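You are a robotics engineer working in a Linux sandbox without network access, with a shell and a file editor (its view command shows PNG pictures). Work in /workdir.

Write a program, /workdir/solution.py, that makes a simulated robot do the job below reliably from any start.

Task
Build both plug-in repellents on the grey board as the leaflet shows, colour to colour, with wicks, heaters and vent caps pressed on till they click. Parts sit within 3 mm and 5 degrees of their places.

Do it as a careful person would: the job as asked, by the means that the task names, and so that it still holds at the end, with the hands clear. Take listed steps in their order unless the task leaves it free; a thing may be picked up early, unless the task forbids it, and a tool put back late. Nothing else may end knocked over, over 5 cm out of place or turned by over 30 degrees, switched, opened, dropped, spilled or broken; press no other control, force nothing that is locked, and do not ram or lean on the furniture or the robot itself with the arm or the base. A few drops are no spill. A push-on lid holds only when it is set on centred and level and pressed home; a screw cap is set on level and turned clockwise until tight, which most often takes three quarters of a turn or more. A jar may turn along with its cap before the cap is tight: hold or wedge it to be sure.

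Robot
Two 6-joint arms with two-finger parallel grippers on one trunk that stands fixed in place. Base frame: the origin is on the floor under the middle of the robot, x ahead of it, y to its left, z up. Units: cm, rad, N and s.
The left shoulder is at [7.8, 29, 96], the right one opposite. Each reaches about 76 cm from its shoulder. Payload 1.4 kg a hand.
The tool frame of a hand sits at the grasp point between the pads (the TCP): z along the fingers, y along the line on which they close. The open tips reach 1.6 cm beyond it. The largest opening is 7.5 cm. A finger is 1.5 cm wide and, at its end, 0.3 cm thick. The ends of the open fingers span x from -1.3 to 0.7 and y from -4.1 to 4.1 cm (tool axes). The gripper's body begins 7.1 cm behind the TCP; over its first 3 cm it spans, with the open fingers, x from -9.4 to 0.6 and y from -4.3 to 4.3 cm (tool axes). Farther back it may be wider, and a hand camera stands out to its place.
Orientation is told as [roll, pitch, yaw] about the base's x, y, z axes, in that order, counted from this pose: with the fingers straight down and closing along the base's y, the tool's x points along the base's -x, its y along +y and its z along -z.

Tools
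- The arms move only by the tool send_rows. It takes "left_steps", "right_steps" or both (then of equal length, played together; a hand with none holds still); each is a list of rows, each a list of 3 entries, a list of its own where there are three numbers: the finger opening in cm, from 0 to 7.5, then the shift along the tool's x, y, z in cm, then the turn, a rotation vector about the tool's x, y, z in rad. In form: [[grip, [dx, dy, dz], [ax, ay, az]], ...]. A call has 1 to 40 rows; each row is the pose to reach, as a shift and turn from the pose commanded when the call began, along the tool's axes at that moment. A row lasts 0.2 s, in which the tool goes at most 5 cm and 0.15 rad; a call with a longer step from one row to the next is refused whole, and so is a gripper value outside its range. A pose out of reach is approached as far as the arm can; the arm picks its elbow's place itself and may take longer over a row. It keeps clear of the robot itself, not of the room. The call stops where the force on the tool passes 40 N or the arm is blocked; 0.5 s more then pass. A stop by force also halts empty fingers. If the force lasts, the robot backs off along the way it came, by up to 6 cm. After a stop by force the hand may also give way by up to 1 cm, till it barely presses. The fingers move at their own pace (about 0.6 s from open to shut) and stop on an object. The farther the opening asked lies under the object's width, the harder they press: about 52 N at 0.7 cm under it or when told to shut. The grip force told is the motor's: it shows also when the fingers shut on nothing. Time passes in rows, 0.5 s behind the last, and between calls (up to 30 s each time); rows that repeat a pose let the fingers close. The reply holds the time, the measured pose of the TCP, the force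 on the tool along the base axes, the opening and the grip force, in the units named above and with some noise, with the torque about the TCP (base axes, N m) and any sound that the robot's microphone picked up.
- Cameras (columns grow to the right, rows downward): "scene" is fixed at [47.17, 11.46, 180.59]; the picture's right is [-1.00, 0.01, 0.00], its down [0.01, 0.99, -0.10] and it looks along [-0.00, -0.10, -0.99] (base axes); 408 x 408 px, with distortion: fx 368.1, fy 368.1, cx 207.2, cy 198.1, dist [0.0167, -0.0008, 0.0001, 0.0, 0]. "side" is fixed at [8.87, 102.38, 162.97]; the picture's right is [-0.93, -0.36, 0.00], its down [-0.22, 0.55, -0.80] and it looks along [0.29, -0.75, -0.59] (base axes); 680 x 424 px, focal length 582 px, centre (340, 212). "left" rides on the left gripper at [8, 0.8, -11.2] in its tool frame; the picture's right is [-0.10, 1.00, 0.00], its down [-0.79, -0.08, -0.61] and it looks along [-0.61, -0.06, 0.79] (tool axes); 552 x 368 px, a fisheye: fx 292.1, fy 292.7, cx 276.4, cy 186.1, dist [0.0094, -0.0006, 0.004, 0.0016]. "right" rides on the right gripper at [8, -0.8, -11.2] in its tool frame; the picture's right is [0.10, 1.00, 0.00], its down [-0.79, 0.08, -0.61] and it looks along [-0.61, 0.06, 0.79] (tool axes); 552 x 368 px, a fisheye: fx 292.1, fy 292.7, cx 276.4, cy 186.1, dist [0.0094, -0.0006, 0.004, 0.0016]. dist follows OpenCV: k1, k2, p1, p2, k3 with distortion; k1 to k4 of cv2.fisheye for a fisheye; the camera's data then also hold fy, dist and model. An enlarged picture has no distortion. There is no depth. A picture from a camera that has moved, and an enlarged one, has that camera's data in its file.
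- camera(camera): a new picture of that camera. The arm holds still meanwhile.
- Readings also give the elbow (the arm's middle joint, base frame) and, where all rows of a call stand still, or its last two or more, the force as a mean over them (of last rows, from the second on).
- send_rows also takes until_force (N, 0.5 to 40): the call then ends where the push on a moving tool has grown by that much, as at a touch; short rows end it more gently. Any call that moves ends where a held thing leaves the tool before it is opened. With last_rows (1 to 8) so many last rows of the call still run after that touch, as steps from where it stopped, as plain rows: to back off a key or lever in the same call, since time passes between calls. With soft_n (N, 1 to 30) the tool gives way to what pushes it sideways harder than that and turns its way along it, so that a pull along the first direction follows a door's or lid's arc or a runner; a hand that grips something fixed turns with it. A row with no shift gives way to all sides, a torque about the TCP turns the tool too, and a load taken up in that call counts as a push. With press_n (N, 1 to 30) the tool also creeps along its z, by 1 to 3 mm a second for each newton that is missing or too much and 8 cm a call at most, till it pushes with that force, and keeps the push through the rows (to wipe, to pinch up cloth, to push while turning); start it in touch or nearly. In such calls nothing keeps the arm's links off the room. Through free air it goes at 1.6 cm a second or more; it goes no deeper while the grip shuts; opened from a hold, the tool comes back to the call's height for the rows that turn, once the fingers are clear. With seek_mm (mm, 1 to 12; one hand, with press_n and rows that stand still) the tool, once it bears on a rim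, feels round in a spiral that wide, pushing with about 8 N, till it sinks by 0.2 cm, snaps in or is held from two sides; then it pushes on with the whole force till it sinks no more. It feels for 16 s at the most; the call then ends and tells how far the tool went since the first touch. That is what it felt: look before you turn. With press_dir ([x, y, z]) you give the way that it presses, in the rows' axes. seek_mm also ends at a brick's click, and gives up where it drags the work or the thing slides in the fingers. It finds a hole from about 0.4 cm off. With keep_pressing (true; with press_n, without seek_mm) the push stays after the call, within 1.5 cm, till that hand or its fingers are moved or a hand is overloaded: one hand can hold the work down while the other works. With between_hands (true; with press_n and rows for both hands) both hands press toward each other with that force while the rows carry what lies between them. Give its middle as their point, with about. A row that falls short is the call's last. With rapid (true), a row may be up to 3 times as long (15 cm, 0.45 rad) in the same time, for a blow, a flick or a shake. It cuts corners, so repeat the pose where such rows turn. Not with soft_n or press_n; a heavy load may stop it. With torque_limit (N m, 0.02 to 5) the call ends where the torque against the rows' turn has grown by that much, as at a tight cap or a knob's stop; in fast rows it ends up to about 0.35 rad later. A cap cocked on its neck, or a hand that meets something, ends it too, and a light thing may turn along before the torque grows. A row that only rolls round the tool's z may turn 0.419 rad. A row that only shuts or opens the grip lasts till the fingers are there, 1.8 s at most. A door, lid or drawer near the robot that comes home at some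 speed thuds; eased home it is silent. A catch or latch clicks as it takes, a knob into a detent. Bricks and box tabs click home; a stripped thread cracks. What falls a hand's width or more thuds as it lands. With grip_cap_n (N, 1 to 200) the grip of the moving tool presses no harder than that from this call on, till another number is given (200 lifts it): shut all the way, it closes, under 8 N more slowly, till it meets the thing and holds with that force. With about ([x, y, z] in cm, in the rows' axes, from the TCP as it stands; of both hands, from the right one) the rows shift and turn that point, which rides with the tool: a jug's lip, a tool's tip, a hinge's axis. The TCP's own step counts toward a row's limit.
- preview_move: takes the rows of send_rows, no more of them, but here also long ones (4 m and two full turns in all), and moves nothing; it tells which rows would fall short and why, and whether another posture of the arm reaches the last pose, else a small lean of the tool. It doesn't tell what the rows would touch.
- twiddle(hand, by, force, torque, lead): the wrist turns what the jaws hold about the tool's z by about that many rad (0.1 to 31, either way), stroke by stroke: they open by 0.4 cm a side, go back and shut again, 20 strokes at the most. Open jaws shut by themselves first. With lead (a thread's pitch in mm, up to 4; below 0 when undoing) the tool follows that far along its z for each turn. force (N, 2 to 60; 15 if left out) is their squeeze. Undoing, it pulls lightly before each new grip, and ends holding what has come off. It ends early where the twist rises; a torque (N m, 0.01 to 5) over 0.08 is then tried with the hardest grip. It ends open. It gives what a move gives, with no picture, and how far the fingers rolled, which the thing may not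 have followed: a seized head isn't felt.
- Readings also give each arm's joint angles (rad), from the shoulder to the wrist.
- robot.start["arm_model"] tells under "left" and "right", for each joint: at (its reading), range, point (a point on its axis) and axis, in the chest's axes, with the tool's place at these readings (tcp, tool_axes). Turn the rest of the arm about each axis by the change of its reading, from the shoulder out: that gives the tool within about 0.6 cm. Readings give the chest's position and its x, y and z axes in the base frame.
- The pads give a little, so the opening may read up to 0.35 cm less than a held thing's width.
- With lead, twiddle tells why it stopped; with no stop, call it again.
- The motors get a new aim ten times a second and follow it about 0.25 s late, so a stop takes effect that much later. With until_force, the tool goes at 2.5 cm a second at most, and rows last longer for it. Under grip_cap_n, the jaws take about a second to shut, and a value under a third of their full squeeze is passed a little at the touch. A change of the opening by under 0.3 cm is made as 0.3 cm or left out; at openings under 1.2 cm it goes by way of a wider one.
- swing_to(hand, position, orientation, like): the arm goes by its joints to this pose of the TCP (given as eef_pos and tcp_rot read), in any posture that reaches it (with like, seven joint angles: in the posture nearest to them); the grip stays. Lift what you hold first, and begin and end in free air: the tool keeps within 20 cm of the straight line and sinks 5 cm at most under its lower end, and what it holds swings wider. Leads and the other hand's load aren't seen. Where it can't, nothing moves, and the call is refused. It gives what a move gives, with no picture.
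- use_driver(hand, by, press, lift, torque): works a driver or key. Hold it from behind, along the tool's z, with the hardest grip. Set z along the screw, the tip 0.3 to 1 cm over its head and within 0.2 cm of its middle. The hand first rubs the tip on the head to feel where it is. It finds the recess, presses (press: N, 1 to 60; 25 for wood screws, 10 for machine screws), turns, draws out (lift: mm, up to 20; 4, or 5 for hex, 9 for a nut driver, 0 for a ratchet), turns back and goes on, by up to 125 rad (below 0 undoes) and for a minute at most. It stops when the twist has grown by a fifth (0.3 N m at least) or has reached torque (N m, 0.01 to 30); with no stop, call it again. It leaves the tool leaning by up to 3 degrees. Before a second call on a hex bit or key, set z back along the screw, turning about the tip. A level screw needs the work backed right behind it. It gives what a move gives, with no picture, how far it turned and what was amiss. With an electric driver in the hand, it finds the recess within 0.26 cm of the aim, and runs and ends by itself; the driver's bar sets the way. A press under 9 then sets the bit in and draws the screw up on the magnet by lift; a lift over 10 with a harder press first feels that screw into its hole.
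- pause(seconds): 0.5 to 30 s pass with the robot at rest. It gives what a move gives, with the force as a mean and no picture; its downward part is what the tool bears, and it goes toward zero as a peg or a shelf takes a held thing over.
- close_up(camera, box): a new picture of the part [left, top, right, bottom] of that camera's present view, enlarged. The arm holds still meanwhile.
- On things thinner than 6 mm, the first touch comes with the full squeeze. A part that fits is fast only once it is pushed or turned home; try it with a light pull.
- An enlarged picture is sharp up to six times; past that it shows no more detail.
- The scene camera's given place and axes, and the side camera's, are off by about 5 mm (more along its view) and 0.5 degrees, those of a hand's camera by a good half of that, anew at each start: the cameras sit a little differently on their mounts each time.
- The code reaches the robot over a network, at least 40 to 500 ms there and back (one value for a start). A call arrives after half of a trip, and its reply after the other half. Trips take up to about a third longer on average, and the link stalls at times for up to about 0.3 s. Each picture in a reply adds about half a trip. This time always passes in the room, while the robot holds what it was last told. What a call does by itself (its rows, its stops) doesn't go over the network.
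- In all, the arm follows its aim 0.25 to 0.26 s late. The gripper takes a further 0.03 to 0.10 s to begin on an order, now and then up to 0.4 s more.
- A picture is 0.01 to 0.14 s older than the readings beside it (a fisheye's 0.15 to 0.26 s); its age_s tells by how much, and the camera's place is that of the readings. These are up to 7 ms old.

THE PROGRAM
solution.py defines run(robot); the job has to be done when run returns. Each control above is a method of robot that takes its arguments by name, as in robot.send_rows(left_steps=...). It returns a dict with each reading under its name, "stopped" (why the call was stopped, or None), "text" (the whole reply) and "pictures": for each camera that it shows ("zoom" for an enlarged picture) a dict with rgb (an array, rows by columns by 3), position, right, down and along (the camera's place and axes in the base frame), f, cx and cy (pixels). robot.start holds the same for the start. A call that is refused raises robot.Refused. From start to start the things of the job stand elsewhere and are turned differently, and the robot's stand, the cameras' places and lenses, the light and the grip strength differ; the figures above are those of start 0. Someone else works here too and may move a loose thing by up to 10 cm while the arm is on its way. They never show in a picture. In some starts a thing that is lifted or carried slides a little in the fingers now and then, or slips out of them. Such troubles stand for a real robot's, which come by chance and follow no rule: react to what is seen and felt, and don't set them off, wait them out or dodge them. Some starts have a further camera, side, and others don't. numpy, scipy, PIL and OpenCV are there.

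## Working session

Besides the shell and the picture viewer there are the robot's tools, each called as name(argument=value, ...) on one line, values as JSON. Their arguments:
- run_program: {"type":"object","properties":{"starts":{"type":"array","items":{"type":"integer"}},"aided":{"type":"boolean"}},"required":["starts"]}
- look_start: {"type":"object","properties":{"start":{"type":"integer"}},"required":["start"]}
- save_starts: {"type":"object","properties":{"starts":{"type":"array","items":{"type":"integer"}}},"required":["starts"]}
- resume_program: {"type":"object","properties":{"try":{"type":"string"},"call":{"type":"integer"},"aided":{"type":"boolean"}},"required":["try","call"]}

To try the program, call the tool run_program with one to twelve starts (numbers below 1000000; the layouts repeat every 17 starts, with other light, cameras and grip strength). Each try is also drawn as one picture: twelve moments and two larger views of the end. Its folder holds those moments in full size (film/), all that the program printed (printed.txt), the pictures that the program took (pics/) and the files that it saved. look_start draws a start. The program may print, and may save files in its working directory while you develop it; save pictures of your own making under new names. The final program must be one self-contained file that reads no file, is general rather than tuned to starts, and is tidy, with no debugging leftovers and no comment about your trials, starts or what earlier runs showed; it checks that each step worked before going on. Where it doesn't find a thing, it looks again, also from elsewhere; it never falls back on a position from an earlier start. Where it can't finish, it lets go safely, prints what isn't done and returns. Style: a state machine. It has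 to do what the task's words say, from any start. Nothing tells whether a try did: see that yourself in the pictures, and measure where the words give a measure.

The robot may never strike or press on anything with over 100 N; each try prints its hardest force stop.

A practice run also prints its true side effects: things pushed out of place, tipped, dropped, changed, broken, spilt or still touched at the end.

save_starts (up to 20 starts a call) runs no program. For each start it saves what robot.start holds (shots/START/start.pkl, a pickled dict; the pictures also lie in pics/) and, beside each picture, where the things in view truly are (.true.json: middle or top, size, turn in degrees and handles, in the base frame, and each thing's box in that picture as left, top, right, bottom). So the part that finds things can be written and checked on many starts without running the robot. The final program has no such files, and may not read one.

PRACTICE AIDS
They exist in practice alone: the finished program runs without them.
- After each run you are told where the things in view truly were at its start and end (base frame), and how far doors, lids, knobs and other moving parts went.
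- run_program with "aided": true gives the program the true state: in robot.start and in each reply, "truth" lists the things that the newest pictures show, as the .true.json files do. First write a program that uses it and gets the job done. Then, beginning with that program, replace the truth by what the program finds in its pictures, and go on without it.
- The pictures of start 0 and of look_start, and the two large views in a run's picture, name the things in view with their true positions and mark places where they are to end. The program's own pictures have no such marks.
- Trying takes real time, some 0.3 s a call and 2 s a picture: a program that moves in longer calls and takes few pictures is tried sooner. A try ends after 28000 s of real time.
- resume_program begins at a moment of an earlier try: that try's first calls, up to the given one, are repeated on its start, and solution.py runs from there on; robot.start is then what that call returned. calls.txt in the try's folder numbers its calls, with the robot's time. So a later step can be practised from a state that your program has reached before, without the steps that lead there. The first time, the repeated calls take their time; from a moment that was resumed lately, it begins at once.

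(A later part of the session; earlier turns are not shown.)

```bash
cd /workdir && wc -l src/*.py && cat build.sh && cat src/i_job.py
```

```text
   196 src/a_base.py
   110 src/b_shape.py
   193 src/c_view.py
   228 src/d_parts.py
   151 src/e_find.py
   280 src/f_plan.py
   227 src/g_arm.py
   197 src/h_room.py
   504 src/i_job.py
  2086 total
#!/bin/sh
# ./build.sh | ./build.sh final | ./build.sh FOLDER CALL [experiment.py]
cd /workdir
if [ "$1" = final ]; then cat src/*.py | grep -v '# DEV$' > solution.py
elif [ "$1" = exp ]; then (cat src/*.py h_dev.py; echo "RESUME = None"; cat $2) > solution.py
elif [ -n "$1" ]; then (cat src/*.py h_dev.py; echo "RESUME = ('$1', $2)"; [ -n "$3" ] && cat $3) > solution.py
else (cat src/*.py h_dev.py; echo "RESUME = None") > solution.py; fi
python3 -m py_compile solution.py


# ---------------------------------------------------------------- the job

STEPS = {"bottle": {colour: BOTTLE for colour in SIDES}, "wick": {colour: WICK for colour in SIDES},
         "heater": HEATER, "cap": CAP}
PRESS_FORCES, MOST_PRESSES, MOST_EFFORT = (19, 29, 36, 38), 5, 22


def fit(view, kind, frame, others, reach, stiffness):
    """Finds a thing within reach (cm) of its expected pose in a close view. Gives the share that fits, and the pose."""
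    ray, grain, best = apply(frame, kind.middle) - view.camera[:3, 3], 0.15 + 0.03 * kind.radius, (0.0, frame)
    steps = grain * np.array([2, 1.4, 1, 0.6, 0.3, 0.15])
    for farther, yaw in ((0, 0), (0.07, 0), (-0.07, 0), (0, 0.1), (0, -0.1), (0, 0.22), (0, -0.22))[:7 if reach > 2 else 3]:
        start = turned_about(shifted(frame, farther * ray), kind.middle, yaw)
        start = slide(view, kind.shape, start, others, reach, grain)[1]
        best = max(best, refine(view, kind.shape, start, others, frame, stiffness, steps), key=lambda row: row[0])
        if best[0] > 0.7:
            break
    for farther in (0.02, -0.02, 0.035, -0.035):
        if 0.35 < best[0] < 0.82:
            start = slide(view, kind.shape, shifted(best[1], farther * ray), others, 0.3, 0.06)[1]
            best = max(best, refine(view, kind.shape, start, others, frame, stiffness, steps[3:]), key=lambda row: row[0])
    keep(view, [(kind.shape, best[1])], others, kind.name)  # DEV
    return best


def fit_loose(view, kind, frame, others, reach, stiffness):
    """Like fit, for a part that may lie tipped, or the other way round."""
    across = unit(np.cross(Z, frame[:3, 2])) if abs(frame[2, 2]) < 0.9 else X
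    tilts = [0 * Z] + [angle * axis for axis in (across, np.cross(Z, across)) for angle in (0.22, -0.22)]
    best = (0.0, frame)
    for tilt in tilts[:3 if kind.turned and abs(frame[2, 2]) < 0.7 else 5]:
        for start in both_ways(kind, frame, True):
            share, seen = fit(view, kind, tipped(kind, start, tilt), others, reach, stiffness)
            best = best_of([best, (share, seen), fit(view, kind, seen, others, 0.8, stiffness)])
        if best[0] > 0.8:
            break
    return best


def aligned(kind, frame, goal):
    """The goal pose; for a turned part, spun about its axis to lie nearest to frame."""
    if not kind.turned:
        return goal
    relative = inv(goal) @ frame
    return goal @ spin(Z * math.atan2(relative[1, 0] - relative[0, 1], relative[0, 0] + relative[1, 1]))


def misfit(part, seat):
    """How far the part strays sideways from over its seat at the most, and how high over it it is."""
    off = inv(aligned(part.kind, part.pose, seat)) @ part.pose
    return np.linalg.norm((apply(off, part.kind.cloud) - part.kind.cloud)[:, :2], axis=1).max(), off[2, 3]


class Job:
    """The state machine. Each state is a method that gives the next state."""

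    def __init__(self, robot):
        self.room, self.arms = Room(robot), [Arm(robot, hand) for hand in HANDS]
        self.failures = Trouble, robot.Refused, np.linalg.LinAlgError
        self.arm = self.part = self.place = self.move = None
        self.built, self.unheard, self.presses, self.effort, self.is_upset = {}, [], 0, 0, False

    def run(self, state):
        while state:
            note("state", state.__name__)  # DEV
            try:
                state = state()
            except self.failures as trouble:
                print("Trouble:", trouble)
                note("TROUBLE", trouble)  # DEV
                self.effort += 2
                state = self.recover if self.effort < MOST_EFFORT + 8 else self.give_up

    @property
    def way(self):
        return SEATS[self.place[0]]

    def seat(self, name, colour):
        """Where a part belongs. A wick goes by its bottle, which has some play in its ring."""
        seat = self.room.board.pose @ pose((SIDES[colour], RING_Y, SEATS[name].height))
        if name == "wick":
            seat[:2, 3] = apply(self.built["bottle", colour].pose, Z * 5)[:2]
        return seat

    def take_arm(self, arm):
        for other in self.arms:
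            if other is not arm:
                other.park(self.room.things)
        self.arm = arm

    # ------------------------------------------------------------ seeing with the hand's camera

    def bodies_near(self, *left_out):
        tool = self.arm.tool[:3, 3]
        return [self.arm.fingers] + [thing.body for thing in self.room.without(*left_out)
                                     if np.linalg.norm(thing.middle - tool) < 32]

    def sight(self, thing, reach):
        """Corrects the arm's place by a thing that it sees. Gives the picture, which also takes in the current part.

        The heaters and caps that are home have no play, so they count as part of the board."""
        arm, kind = self.arm, copy.copy(thing.kind)
        fixed = [part for (name, _), part in self.built.items() if thing is self.room.board and name in ("heater", "cap")]
        for part in fixed:
            kind.shape = kind.shape.joined(part.kind.shape, (inv(thing.pose) @ part.pose)[:3, 3])
        if arm.mount_share < 0.8 and arm.opening > 2.5 and not arm.part:
            arm.calibrate()
        view = arm.look(np.vstack([thing.points, around(thing.middle, kind.radius * 0.6 + reach), self.part.points]))
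        others, stiffness = self.bodies_near(thing, *fixed), springs(1.5, 0.06)
        is_loose = thing.doubted and kind.name in SEATS
        share, seen = (fit_loose if is_loose else fit)(view, kind, thing.pose, others, reach, stiffness)
        offset = apply(seen, kind.middle) - thing.middle
        note("sight", kind.name, is_loose, round(share, 2), offset, np.degrees(turn_of(seen @ inv(thing.pose))), seen[2, :3])  # DEV
        if share < 0.45 or (np.linalg.norm(offset) > 3.6 and not thing.doubted):
            thing.handled = thing.doubted = True
            if is_loose:
                self.room.forget(thing)
            raise Trouble(f"the {kind.name} is not where it was")
        if is_loose:
            frame = shifted(levelled(kind, seen), -offset * (seen[:3, 2] @ thing.pose[:3, 2] > 0))
            thing.pose, thing.doubted = lowered(self.room.without(thing), kind, frame), False
        elif thing is not self.room.board:
            thing.pose = turned_about(thing.pose, kind.middle, turn_of(seen @ inv(thing.pose))[2])
        arm.believe(thing.pose @ inv(seen) @ arm.tool)
        note("  arm", arm.hand, (arm.tool - arm.read)[:3, 3], np.degrees(turn_of(arm.tool @ inv(arm.read))), "q", arm.joints(arm.tool)[0], np.degrees(arm.offsets[3:]))  # DEV
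        self.room.all(ROBOT)[0].pose = pose((arm.tool - arm.read)[:3, 3] * [1, 1, 0])
        view.camera = arm.tool @ arm.mount
        return view

    def measure(self, view, starts, stiffness):
        """The pose of the current part as this picture shows it, or else a closer one; None if neither does."""
        part, best = self.part, (0.45, None)
        for closer in (False, True)[view is None:]:
            view = self.arm.look(around(part.middle, part.kind.radius + 1.0)) if closer else view
            for start in starts:
                share, seen = 0.0, start
                for _ in range(4):
                    before, (share, seen) = seen, fit(view, part.kind, seen, self.bodies_near(part), 1.2, stiffness)
                    if angle_between(before, seen) < 0.04:
                        break
                best = max(best, (share, seen), key=lambda row: row[0])
                note("measure", closer, round(share, 2))  # DEV
                if best[0] > (0.6 if closer else 0.68):
                    return best[1]
        return best[1]

    def sight_held(self, view=None):
        """Finds how the part sits in the fingers, in which it may have slid or swung."""
        arm = self.arm
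        starts = [arm.tool @ spin(Y * pitch) @ inv(arm.grip.tool) for pitch in (0, 0.22, -0.22, 0.45, -0.45)]
        seen = self.measure(view, starts, springs((0.4, 0.1, 0.4), (0.02, 0.12, 0.03), arm.tool[:3, :3]))
        if seen is not None:
            note("held", (apply(seen, self.part.kind.middle) - self.part.middle) @ arm.tool[:3, :3], np.degrees(turn_of(seen @ inv(self.part.pose)) @ arm.tool[:3, :3]))  # DEV
            arm.grip = arm.grip._replace(tool=inv(seen) @ arm.tool)
            arm.take_along()

    def sight_with_bottle(self, bottle):
        """Finds the held wick and the bottle that takes it in one close picture."""
        view = self.arm.look(np.vstack([around(self.part.middle, WICK.radius + 0.8), bottle.points]))
        self.sight_held(view)
        share, seen = fit(view, BOTTLE, bottle.pose, self.bodies_near(bottle), 0.5, springs((0.1, 0.1, 0.01), 0.002))
        note("support", round(share, 2), (seen - bottle.pose)[:3, 3])  # DEV
        if share > 0.45:
            self.room.mount(bottle, seen)

    def sight_seated(self, reach):
        """Gives the height over its seat of the part that was put there, unless it has gone astray."""
        part, seat = self.part, self.seat(*self.place)
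        seen = self.measure(self.sight(self.room.board, reach), [part.pose], springs((0.2, 0.2, 0.6), 0.06))
        if seen is not None:
            self.room.mount(part, seen)
        stray, height = misfit(part, seat)
        note("seated", (inv(seat) @ part.pose)[:3, 3], np.degrees(turn_of(inv(aligned(part.kind, part.pose, seat)) @ part.pose)), round(stray, 2))  # DEV
        if not self.arm.clicked and (seen is None or stray > 0.9 or height > self.way.engaged + 0.2):
            self.unseat(seen is not None)
        return height

    def unseat(self, is_seen=True):
        del self.room.mounted[self.part]
        if not is_seen:
            self.room.forget(self.part)
        raise Trouble(f"the {self.place[0]} does not sit on its place")

    # ------------------------------------------------------------ states: finding and choosing

    def survey(self):
        self.take_arm(None)
        self.is_upset = False
        self.room.survey([arm.part for arm in self.arms])
        return self.look_around if self.room.missing() else self.choose

    def look_around(self):
        """Searches with the hands' cameras for what the fixed ones don't show."""
        for arm, bearing in itertools.product(self.arms, (0.3, -0.3, -0.9)):
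            if self.room.missing() and not any(other.part for other in self.arms):
                self.take_arm(arm)
                arm.swing(OUTWARD[arm.hand] * bearing)
                self.room.search(arm, Paints(arm.overview()))
        return self.choose

    def glance(self):
        return self.survey if self.room.is_disturbed() else self.choose

    def choose(self):
        """Takes the next step of the leaflet, with the part and seat that suit each other best."""
        room, self.effort = self.room, self.effort + 1
        steps = [(name, colour) for name in STEPS for colour in SIDES if (name, colour) not in self.built]
        if not steps or self.effort > MOST_EFFORT or not room.all(BOARD):
            return self.finish
        if self.part in room.mounted and self.place in steps:
            return self.press
        if any(arm.part for arm in self.arms):
            return self.replan
        options = [(plan_move(room.things, self.arms, part, self.seat(*place), room.rests(part)), part, place)
                   for place in steps if place[0] == steps[0][0]
                   for part in room.all(STEPS[place[0]][place[1]]) if part not in room.mounted]
        if not options:
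            raise Trouble(f"no {steps[0][0]} is in sight")

        def total(option):
            move, part, place = option
            rest = [other.cost if other else 100 for other, thing, seat in options if thing is not part and seat != place]
            return min(rest, default=0) + (1.01 * move.cost - 0.5 * (move.arm is self.arm) if move else 101)

        self.move, self.part, self.place = min(options, key=total)
        note("choose", self.place, self.part.middle, [row[0] and round(float(row[0].cost), 1) for row in options], self.move and (self.move.arm.hand, self.move.grip.width, self.move.seated))  # DEV
        self.presses = 0
        return self.fetch if self.move and self.move.awkwardness < 8 else self.make_room

    def replan(self, direct=True):
        """Finds a new way on for the part that is in the hand."""
        arm = next(arm for arm in self.arms if arm.part)
        self.effort += 1
        self.take_arm(arm)
        move = plan_move(self.room.things, self.arms, self.part, self.seat(*self.place), self.room.rests(self.part),
                         (arm, arm.grip), direct and self.effort < MOST_EFFORT)
        self.move = (move or self.move._replace(goal=self.move.start, seated=False))._replace(start=self.move.start)
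        return self.carry

    # ------------------------------------------------------------ states: moving a part

    def hover(self, thing, tool, height, gap):
        """Brings the hand over a tool pose, which turns with the thing as that is seen.

        Gives the pose, or None if the thing turns out to lie in another way."""
        arm, on_thing, up = self.arm, inv(thing.pose) @ tool, thing.pose[2, :3]
        arm.gap = gap
        arm.travel(self.room.things, backed(tool, height))
        for reach in (3.5, 1.0, 1.0):
            self.sight(thing, reach)
            if np.linalg.norm(thing.pose[2, :3] - up) > 0.1 or angle_between(thing.pose @ on_thing, tool) > 0.8:
                return None
            tool = thing.pose @ on_thing
            above = backed(tool, arm.tool[2, 3] - tool[2, 3])
            if distance_between(above, arm.tool) < 1.0 and angle_between(above, arm.tool) < 0.06:
                break
            arm.line(backed(tool, height - 1))
        return tool

    def reach_down(self, thing, tool):
        arm = self.arm
        arm.line(backed(tool, 3.5), backed(tool, 1.0))
        for _ in range(3):
            stopped = arm.line(tool, pace=0.5, until_force=15)
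            if distance_between(tool, arm.tool) < 0.2:
                break
        note("down", stopped, arm.tool[:3, 3] - tool[:3, 3], arm.force)  # DEV
        if distance_between(tool, arm.tool) > 0.6:
            thing.handled = True
            raise Trouble(f"the fingers don't get down to the {thing.kind.name}")

    def make_room(self):
        """Slides a part that is hard to grip, or the block that is in the way, over the table."""
        drag = plan_drag(self.room.things, self.arms, self.part, self.room.overhang)
        if self.move and (drag is None or drag.cost > self.move.awkwardness):
            return self.fetch
        if drag is None:
            raise Trouble(f"the {self.part.kind.name} is out of reach")
        note("drag", drag.arm.hand, round(drag.cost, 1), drag.moved[0].middle, drag.shift)  # DEV
        self.take_arm(drag.arm)
        is_hook = drag.moved[0] is self.part
        tool = self.hover(drag.moved[0], drag.tool, 5.0, 2.8 if is_hook else 7.5)
        if tool is None:
            return self.choose
        (self.hook if is_hook else self.shove)(drag, tool)
        for thing in drag.moved:
            thing.pose, thing.handled = shifted(thing.pose, drag.shift), True
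        return self.survey

    def hook(self, drag, tool):
        """The finger weaves at first, to drop into the hole."""
        arm, way = self.arm, unit(drag.shift)
        tool = shifted(tool, -0.4 * way)
        arm.gap = 0.0
        arm.line(shifted(tool, Z * 2.5), shifted(tool, Z * 1.5), pace=0.6)
        arm.settle(shifted(tool, Z * 0.5), 0.15)
        arm.touch(4, [arm.tool] * 6)
        note("on top", arm.tool[:3, 3] - tool[:3, 3], arm.force)  # DEV
        weave = [0.08 * row * way + 0.6 * math.sin(row * np.pi / 5) * np.cross(Z, way) for row in range(1, 16)]
        arm.touch(4, [shifted(arm.tool, step) for step in (*weave, *np.linspace(weave[-1], drag.shift + 1.5 * way, 20))])
        note("dragged", arm.tool[:3, 3] - tool[:3, 3], arm.force, arm.reply["stopped"])  # DEV
        arm.line(shifted(arm.tool, Z * 4.0))

    def shove(self, drag, tool):
        arm = self.arm
        self.reach_down(drag.moved[0], tool)
        arm.set_gap(0.0, grip_cap_n=GRIP_FORCE)
        for _ in range(2):
            stopped = arm.line(shifted(tool, drag.shift), pace=0.4, until_force=20)
            note("shoved", arm.tool[:3, 3] - tool[:3, 3], arm.force, arm.opening, stopped)  # DEV
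        arm.let_go(7.5)
        arm.line(backed(arm.tool, HOVER))

    def fetch(self):
        part, move, arm = self.part, self.move, self.move.arm
        self.take_arm(arm)
        part.pose = move.start
        tool = self.hover(part, part.pose @ move.grip.tool, HOVER, move.grip.gap)
        if tool is None or not is_usable(self.room.things, arm, tool, move.grip.gap):
            return self.choose
        self.reach_down(part, tool)
        if move.grip.width < 1.0:
            arm.line(backed(tool, -0.4), pace=0.3)
        arm.grasp(part, move.grip)
        arm.line(shifted(arm.tool, Z * HOVER), pace=1.2)
        return self.carry

    def carry(self):
        arm, move = self.arm, self.move
        arm.travel(self.room.things, shifted(move.goal, Z * (self.way.clear if move.seated else HOVER)) @ arm.grip.tool)
        return self.insert if move.seated else self.set_down

    def set_down(self):
        arm, part, goal = self.arm, self.part, self.move.goal
        for block in self.room.all(BLOCK):
            if rests_on(Thing(part.kind, goal), block):
                on_block = inv(block.pose) @ goal
                self.sight(block, 3.0)
                goal = block.pose @ on_block
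        self.sight_held()
        tool = aligned(part.kind, part.pose, goal) @ arm.grip.tool
        arm.line(shifted(tool, Z * 3.0), shifted(tool, Z * 1.5))
        arm.touch(3, [shifted(tool, Z * (arm.tool - tool)[2, 3])] * 10)
        note("set down", arm.tool[:3, 3] - tool[:3, 3], arm.force)  # DEV
        arm.believe(shifted(arm.tool, Z * np.clip((tool - arm.tool)[2, 3], -1.5, 1.5)))
        arm.let_go(arm.grip.gap)
        part.pose = shifted(goal, (part.pose - goal)[:3, 3] * [1, 1, 0])
        part.doubted = self.is_upset or part.kind is WICK
        arm.line(backed(arm.tool, HOVER))
        return self.survey if self.is_upset else self.choose

    def line_up(self):
        """Brings the held part to just over its seat. Gives the tool pose that has it home, if that can be had."""
        arm, part, way = self.arm, self.part, self.way
        for attempt in range(6):
            view = self.sight(self.room.board, 0.8 if attempt else 3.0)
            if part.kind is WICK:
                self.sight_with_bottle(self.built["bottle", self.place[1]])
            else:
                self.sight_held(view)
            seat = self.seat(*self.place)
            stray, height = misfit(part, seat)
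            home = aligned(part.kind, part.pose, seat) @ arm.grip.tool
            note("align", (inv(seat) @ part.pose)[:3, 3], round(stray, 2))  # DEV
            if height < way.mouth + 0.7 and stray < 0.22 + 0.04 * attempt:
                return home
            if not is_usable(self.room.without(part), arm, shifted(home, Z * way.lowest), arm.grip.gap):
                return None
            arm.line(shifted(home, Z * max(height, way.mouth + 0.8)), shifted(home, Z * way.mouth), pace=0.8)
        raise Trouble(f"the {part.kind.name} does not line up with its place")

    def insert(self):
        arm, part, way = self.arm, self.part, self.way
        arm.clicked = False
        for attempt, force in enumerate((8, 12, 16)):
            home = self.line_up()
            if home is None:
                arm.line(shifted(arm.tool, Z * 3.0))
                return self.replan
            stopped = arm.line(shifted(home, Z * ((arm.tool - home)[2, 3] - 0.25)), shifted(home, Z * (way.lowest or -0.2)),
                               pace=0.45, until_force=force)
            note("lowered", bool(stopped), arm.tool[:3, 3] - home[:3, 3], arm.force)  # DEV
            if (attempt or part.kind not in (BOTTLE, WICK)) and (arm.tool - home)[2, 3] > way.engaged:
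                arm.send([arm.tool] * 4, press_n=8, press_dir=(-arm.read[2, :3]).tolist(), seek_mm=4)
                note("sought", arm.tool[:3, 3] - home[:3, 3], arm.force, arm.reply["stopped"])  # DEV
            if (arm.tool - home)[2, 3] < way.engaged or arm.clicked:
                arm.let_go(arm.grip.gap)
                self.room.mount(part, aligned(part.kind, part.pose, self.seat(*self.place)))
                arm.line(backed(arm.tool, 4.0))
                return self.verify if arm.clicked or part.kind in (BOTTLE, WICK) else self.press
            arm.line(shifted(home, Z * way.mouth))
        raise Trouble(f"the {part.kind.name} does not go in")

    # ------------------------------------------------------------ states: pressing home and checking

    def straddle(self, tool):
        """Sets the fingers about the wick's rod. A wick that leans has its collar on the bottle's rim: they right it."""
        arm, part = self.arm, self.part
        bore, collar, top = apply(part.pose, np.outer((1.9, 5.3, 6.5), Z)) * [1, 1, 0]
        upright, lean, leans = shifted(tool, bore - collar), top - bore, misfit(part, self.seat(*self.place))[1] > 0.33
        arm.line(*[shifted(upright, lean + Z * height) for height in (2.0, 0.7)], pace=0.8)
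        arm.set_gap(self.way.press_gap)
        if leans:
            stops = [shifted(upright, Z * 0.7 + shift) for shift in (-0.4 * unit(lean), 0.3 * unit(lean), 0)]
            arm.line(*stops, pace=0.2)
        return upright

    def press(self):
        part, way = self.part, self.way
        arm, tool = plan_press(self.room.things, self.arms, part, self.arm)
        if arm is None:
            raise Trouble(f"the {part.kind.name} can't be pressed home")
        self.take_arm(arm)
        arm.gap, arm.clicked = 2.8, False
        arm.travel(self.room.things, shifted(tool, Z * 3.8))
        if part.kind is BOTTLE:
            return self.verify
        for reach in (3.0, 0.8):
            self.sight_seated(reach)
            tool = tip_pose(apply(part.pose, way.press_point), tool[:3, :3])
            if np.linalg.norm((tool - arm.tool)[:2, 3]) < 1.0:
                break
            arm.line(shifted(tool, Z * 2.8))
        self.presses += 1
        home = tip_pose(apply(self.seat(*self.place), way.press_point), tool[:3, :3])
        if part.kind is WICK:
            tool = self.straddle(tool)
        else:
            arm.gap = way.press_gap
            arm.line(shifted(tool, Z * 2.0), shifted(tool, Z * 0.6), pace=0.8)
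        arm.touch(6, [shifted(tool, Z * (arm.tool - tool)[2, 3])] * 7)
        note("touch", arm.tool[:3, 3] - home[:3, 3], arm.force)  # DEV
        is_perched = part.kind is WICK and (arm.tool - home)[2, 3] > 0.42 and self.presses < 3
        arm.push(lowest_tip(tool[:3, :3]), () if is_perched else PRESS_FORCES)
        note("eased", arm.tool[:3, 3] - home[:3, 3], arm.force)  # DEV
        arm.gap = 2.8
        arm.line(shifted(arm.tool, Z * 1.0), shifted(arm.tool, Z * 4.0))
        return self.verify

    def verify(self):
        part, seat = self.part, self.seat(*self.place)
        height = self.sight_seated(1.5)
        if part.kind is BOTTLE:
            if height > 0.35:
                self.unseat()
        elif not self.arm.clicked:
            if self.presses < MOST_PRESSES:
                return self.press
            if height > 0.3:
                self.unseat()
            self.unheard.append(self.place)
        if part.kind is BOTTLE:
            seat[:2, 3] = part.middle[:2]
        self.room.mount(part, seat)
        self.built[self.place], self.effort = part, 0
        return self.glance

    # ------------------------------------------------------------ states: trouble and the end

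    def recover(self):
        """Gets the hand clear. What it still holds is put aside; then the table is looked at anew.

        A part that has fallen from just over its seat is looked for there first."""
        arm, self.is_upset = self.arm, True
        if not arm or arm.parked:
            return self.survey
        arm.mishaps.append(arm.tool)
        part, seat = arm.part, arm.part and self.seat(*self.place)
        if part and arm.still_holds():
            arm.line(shifted(arm.tool, Z * 3.5))
            return self.replan(direct=False)
        if part and misfit(part, seat)[0] < 1.0:
            self.room.mount(part, aligned(part.kind, part.pose, shifted(seat, Z * self.way.engaged / 2)))
            arm.gap, arm.clicked = 2.8, False
        elif part:
            self.room.forget(part)
        arm.line(backed(arm.tool, 3.5))
        return self.verify if part in self.room.mounted else self.survey

    def give_up(self):
        """Lowers whatever is still held till it rests, and lets go of it."""
        for arm in self.arms:
            with contextlib.suppress(*self.failures):
                if arm.part:
                    arm.touch(3, [arm.tool] * 25)
                    arm.let_go(arm.grip.gap)
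                    arm.line(backed(arm.tool, HOVER))
        return self.finish

    def finish(self):
        for arm in self.arms:
            with contextlib.suppress(*self.failures):
                arm.park(self.room.things)
        undone = [f"{colour} {name}" for name in STEPS for colour in SIDES if (name, colour) not in self.built]
        print("Not done: " + ", ".join(undone) if undone else "Both repellents are built.")
        for name, colour in self.unheard:
            print(f"The {colour} {name} sits on its place, but was not heard to click.")


def run(robot):
    job = Job(robot)
    job.run(job.survey)
```

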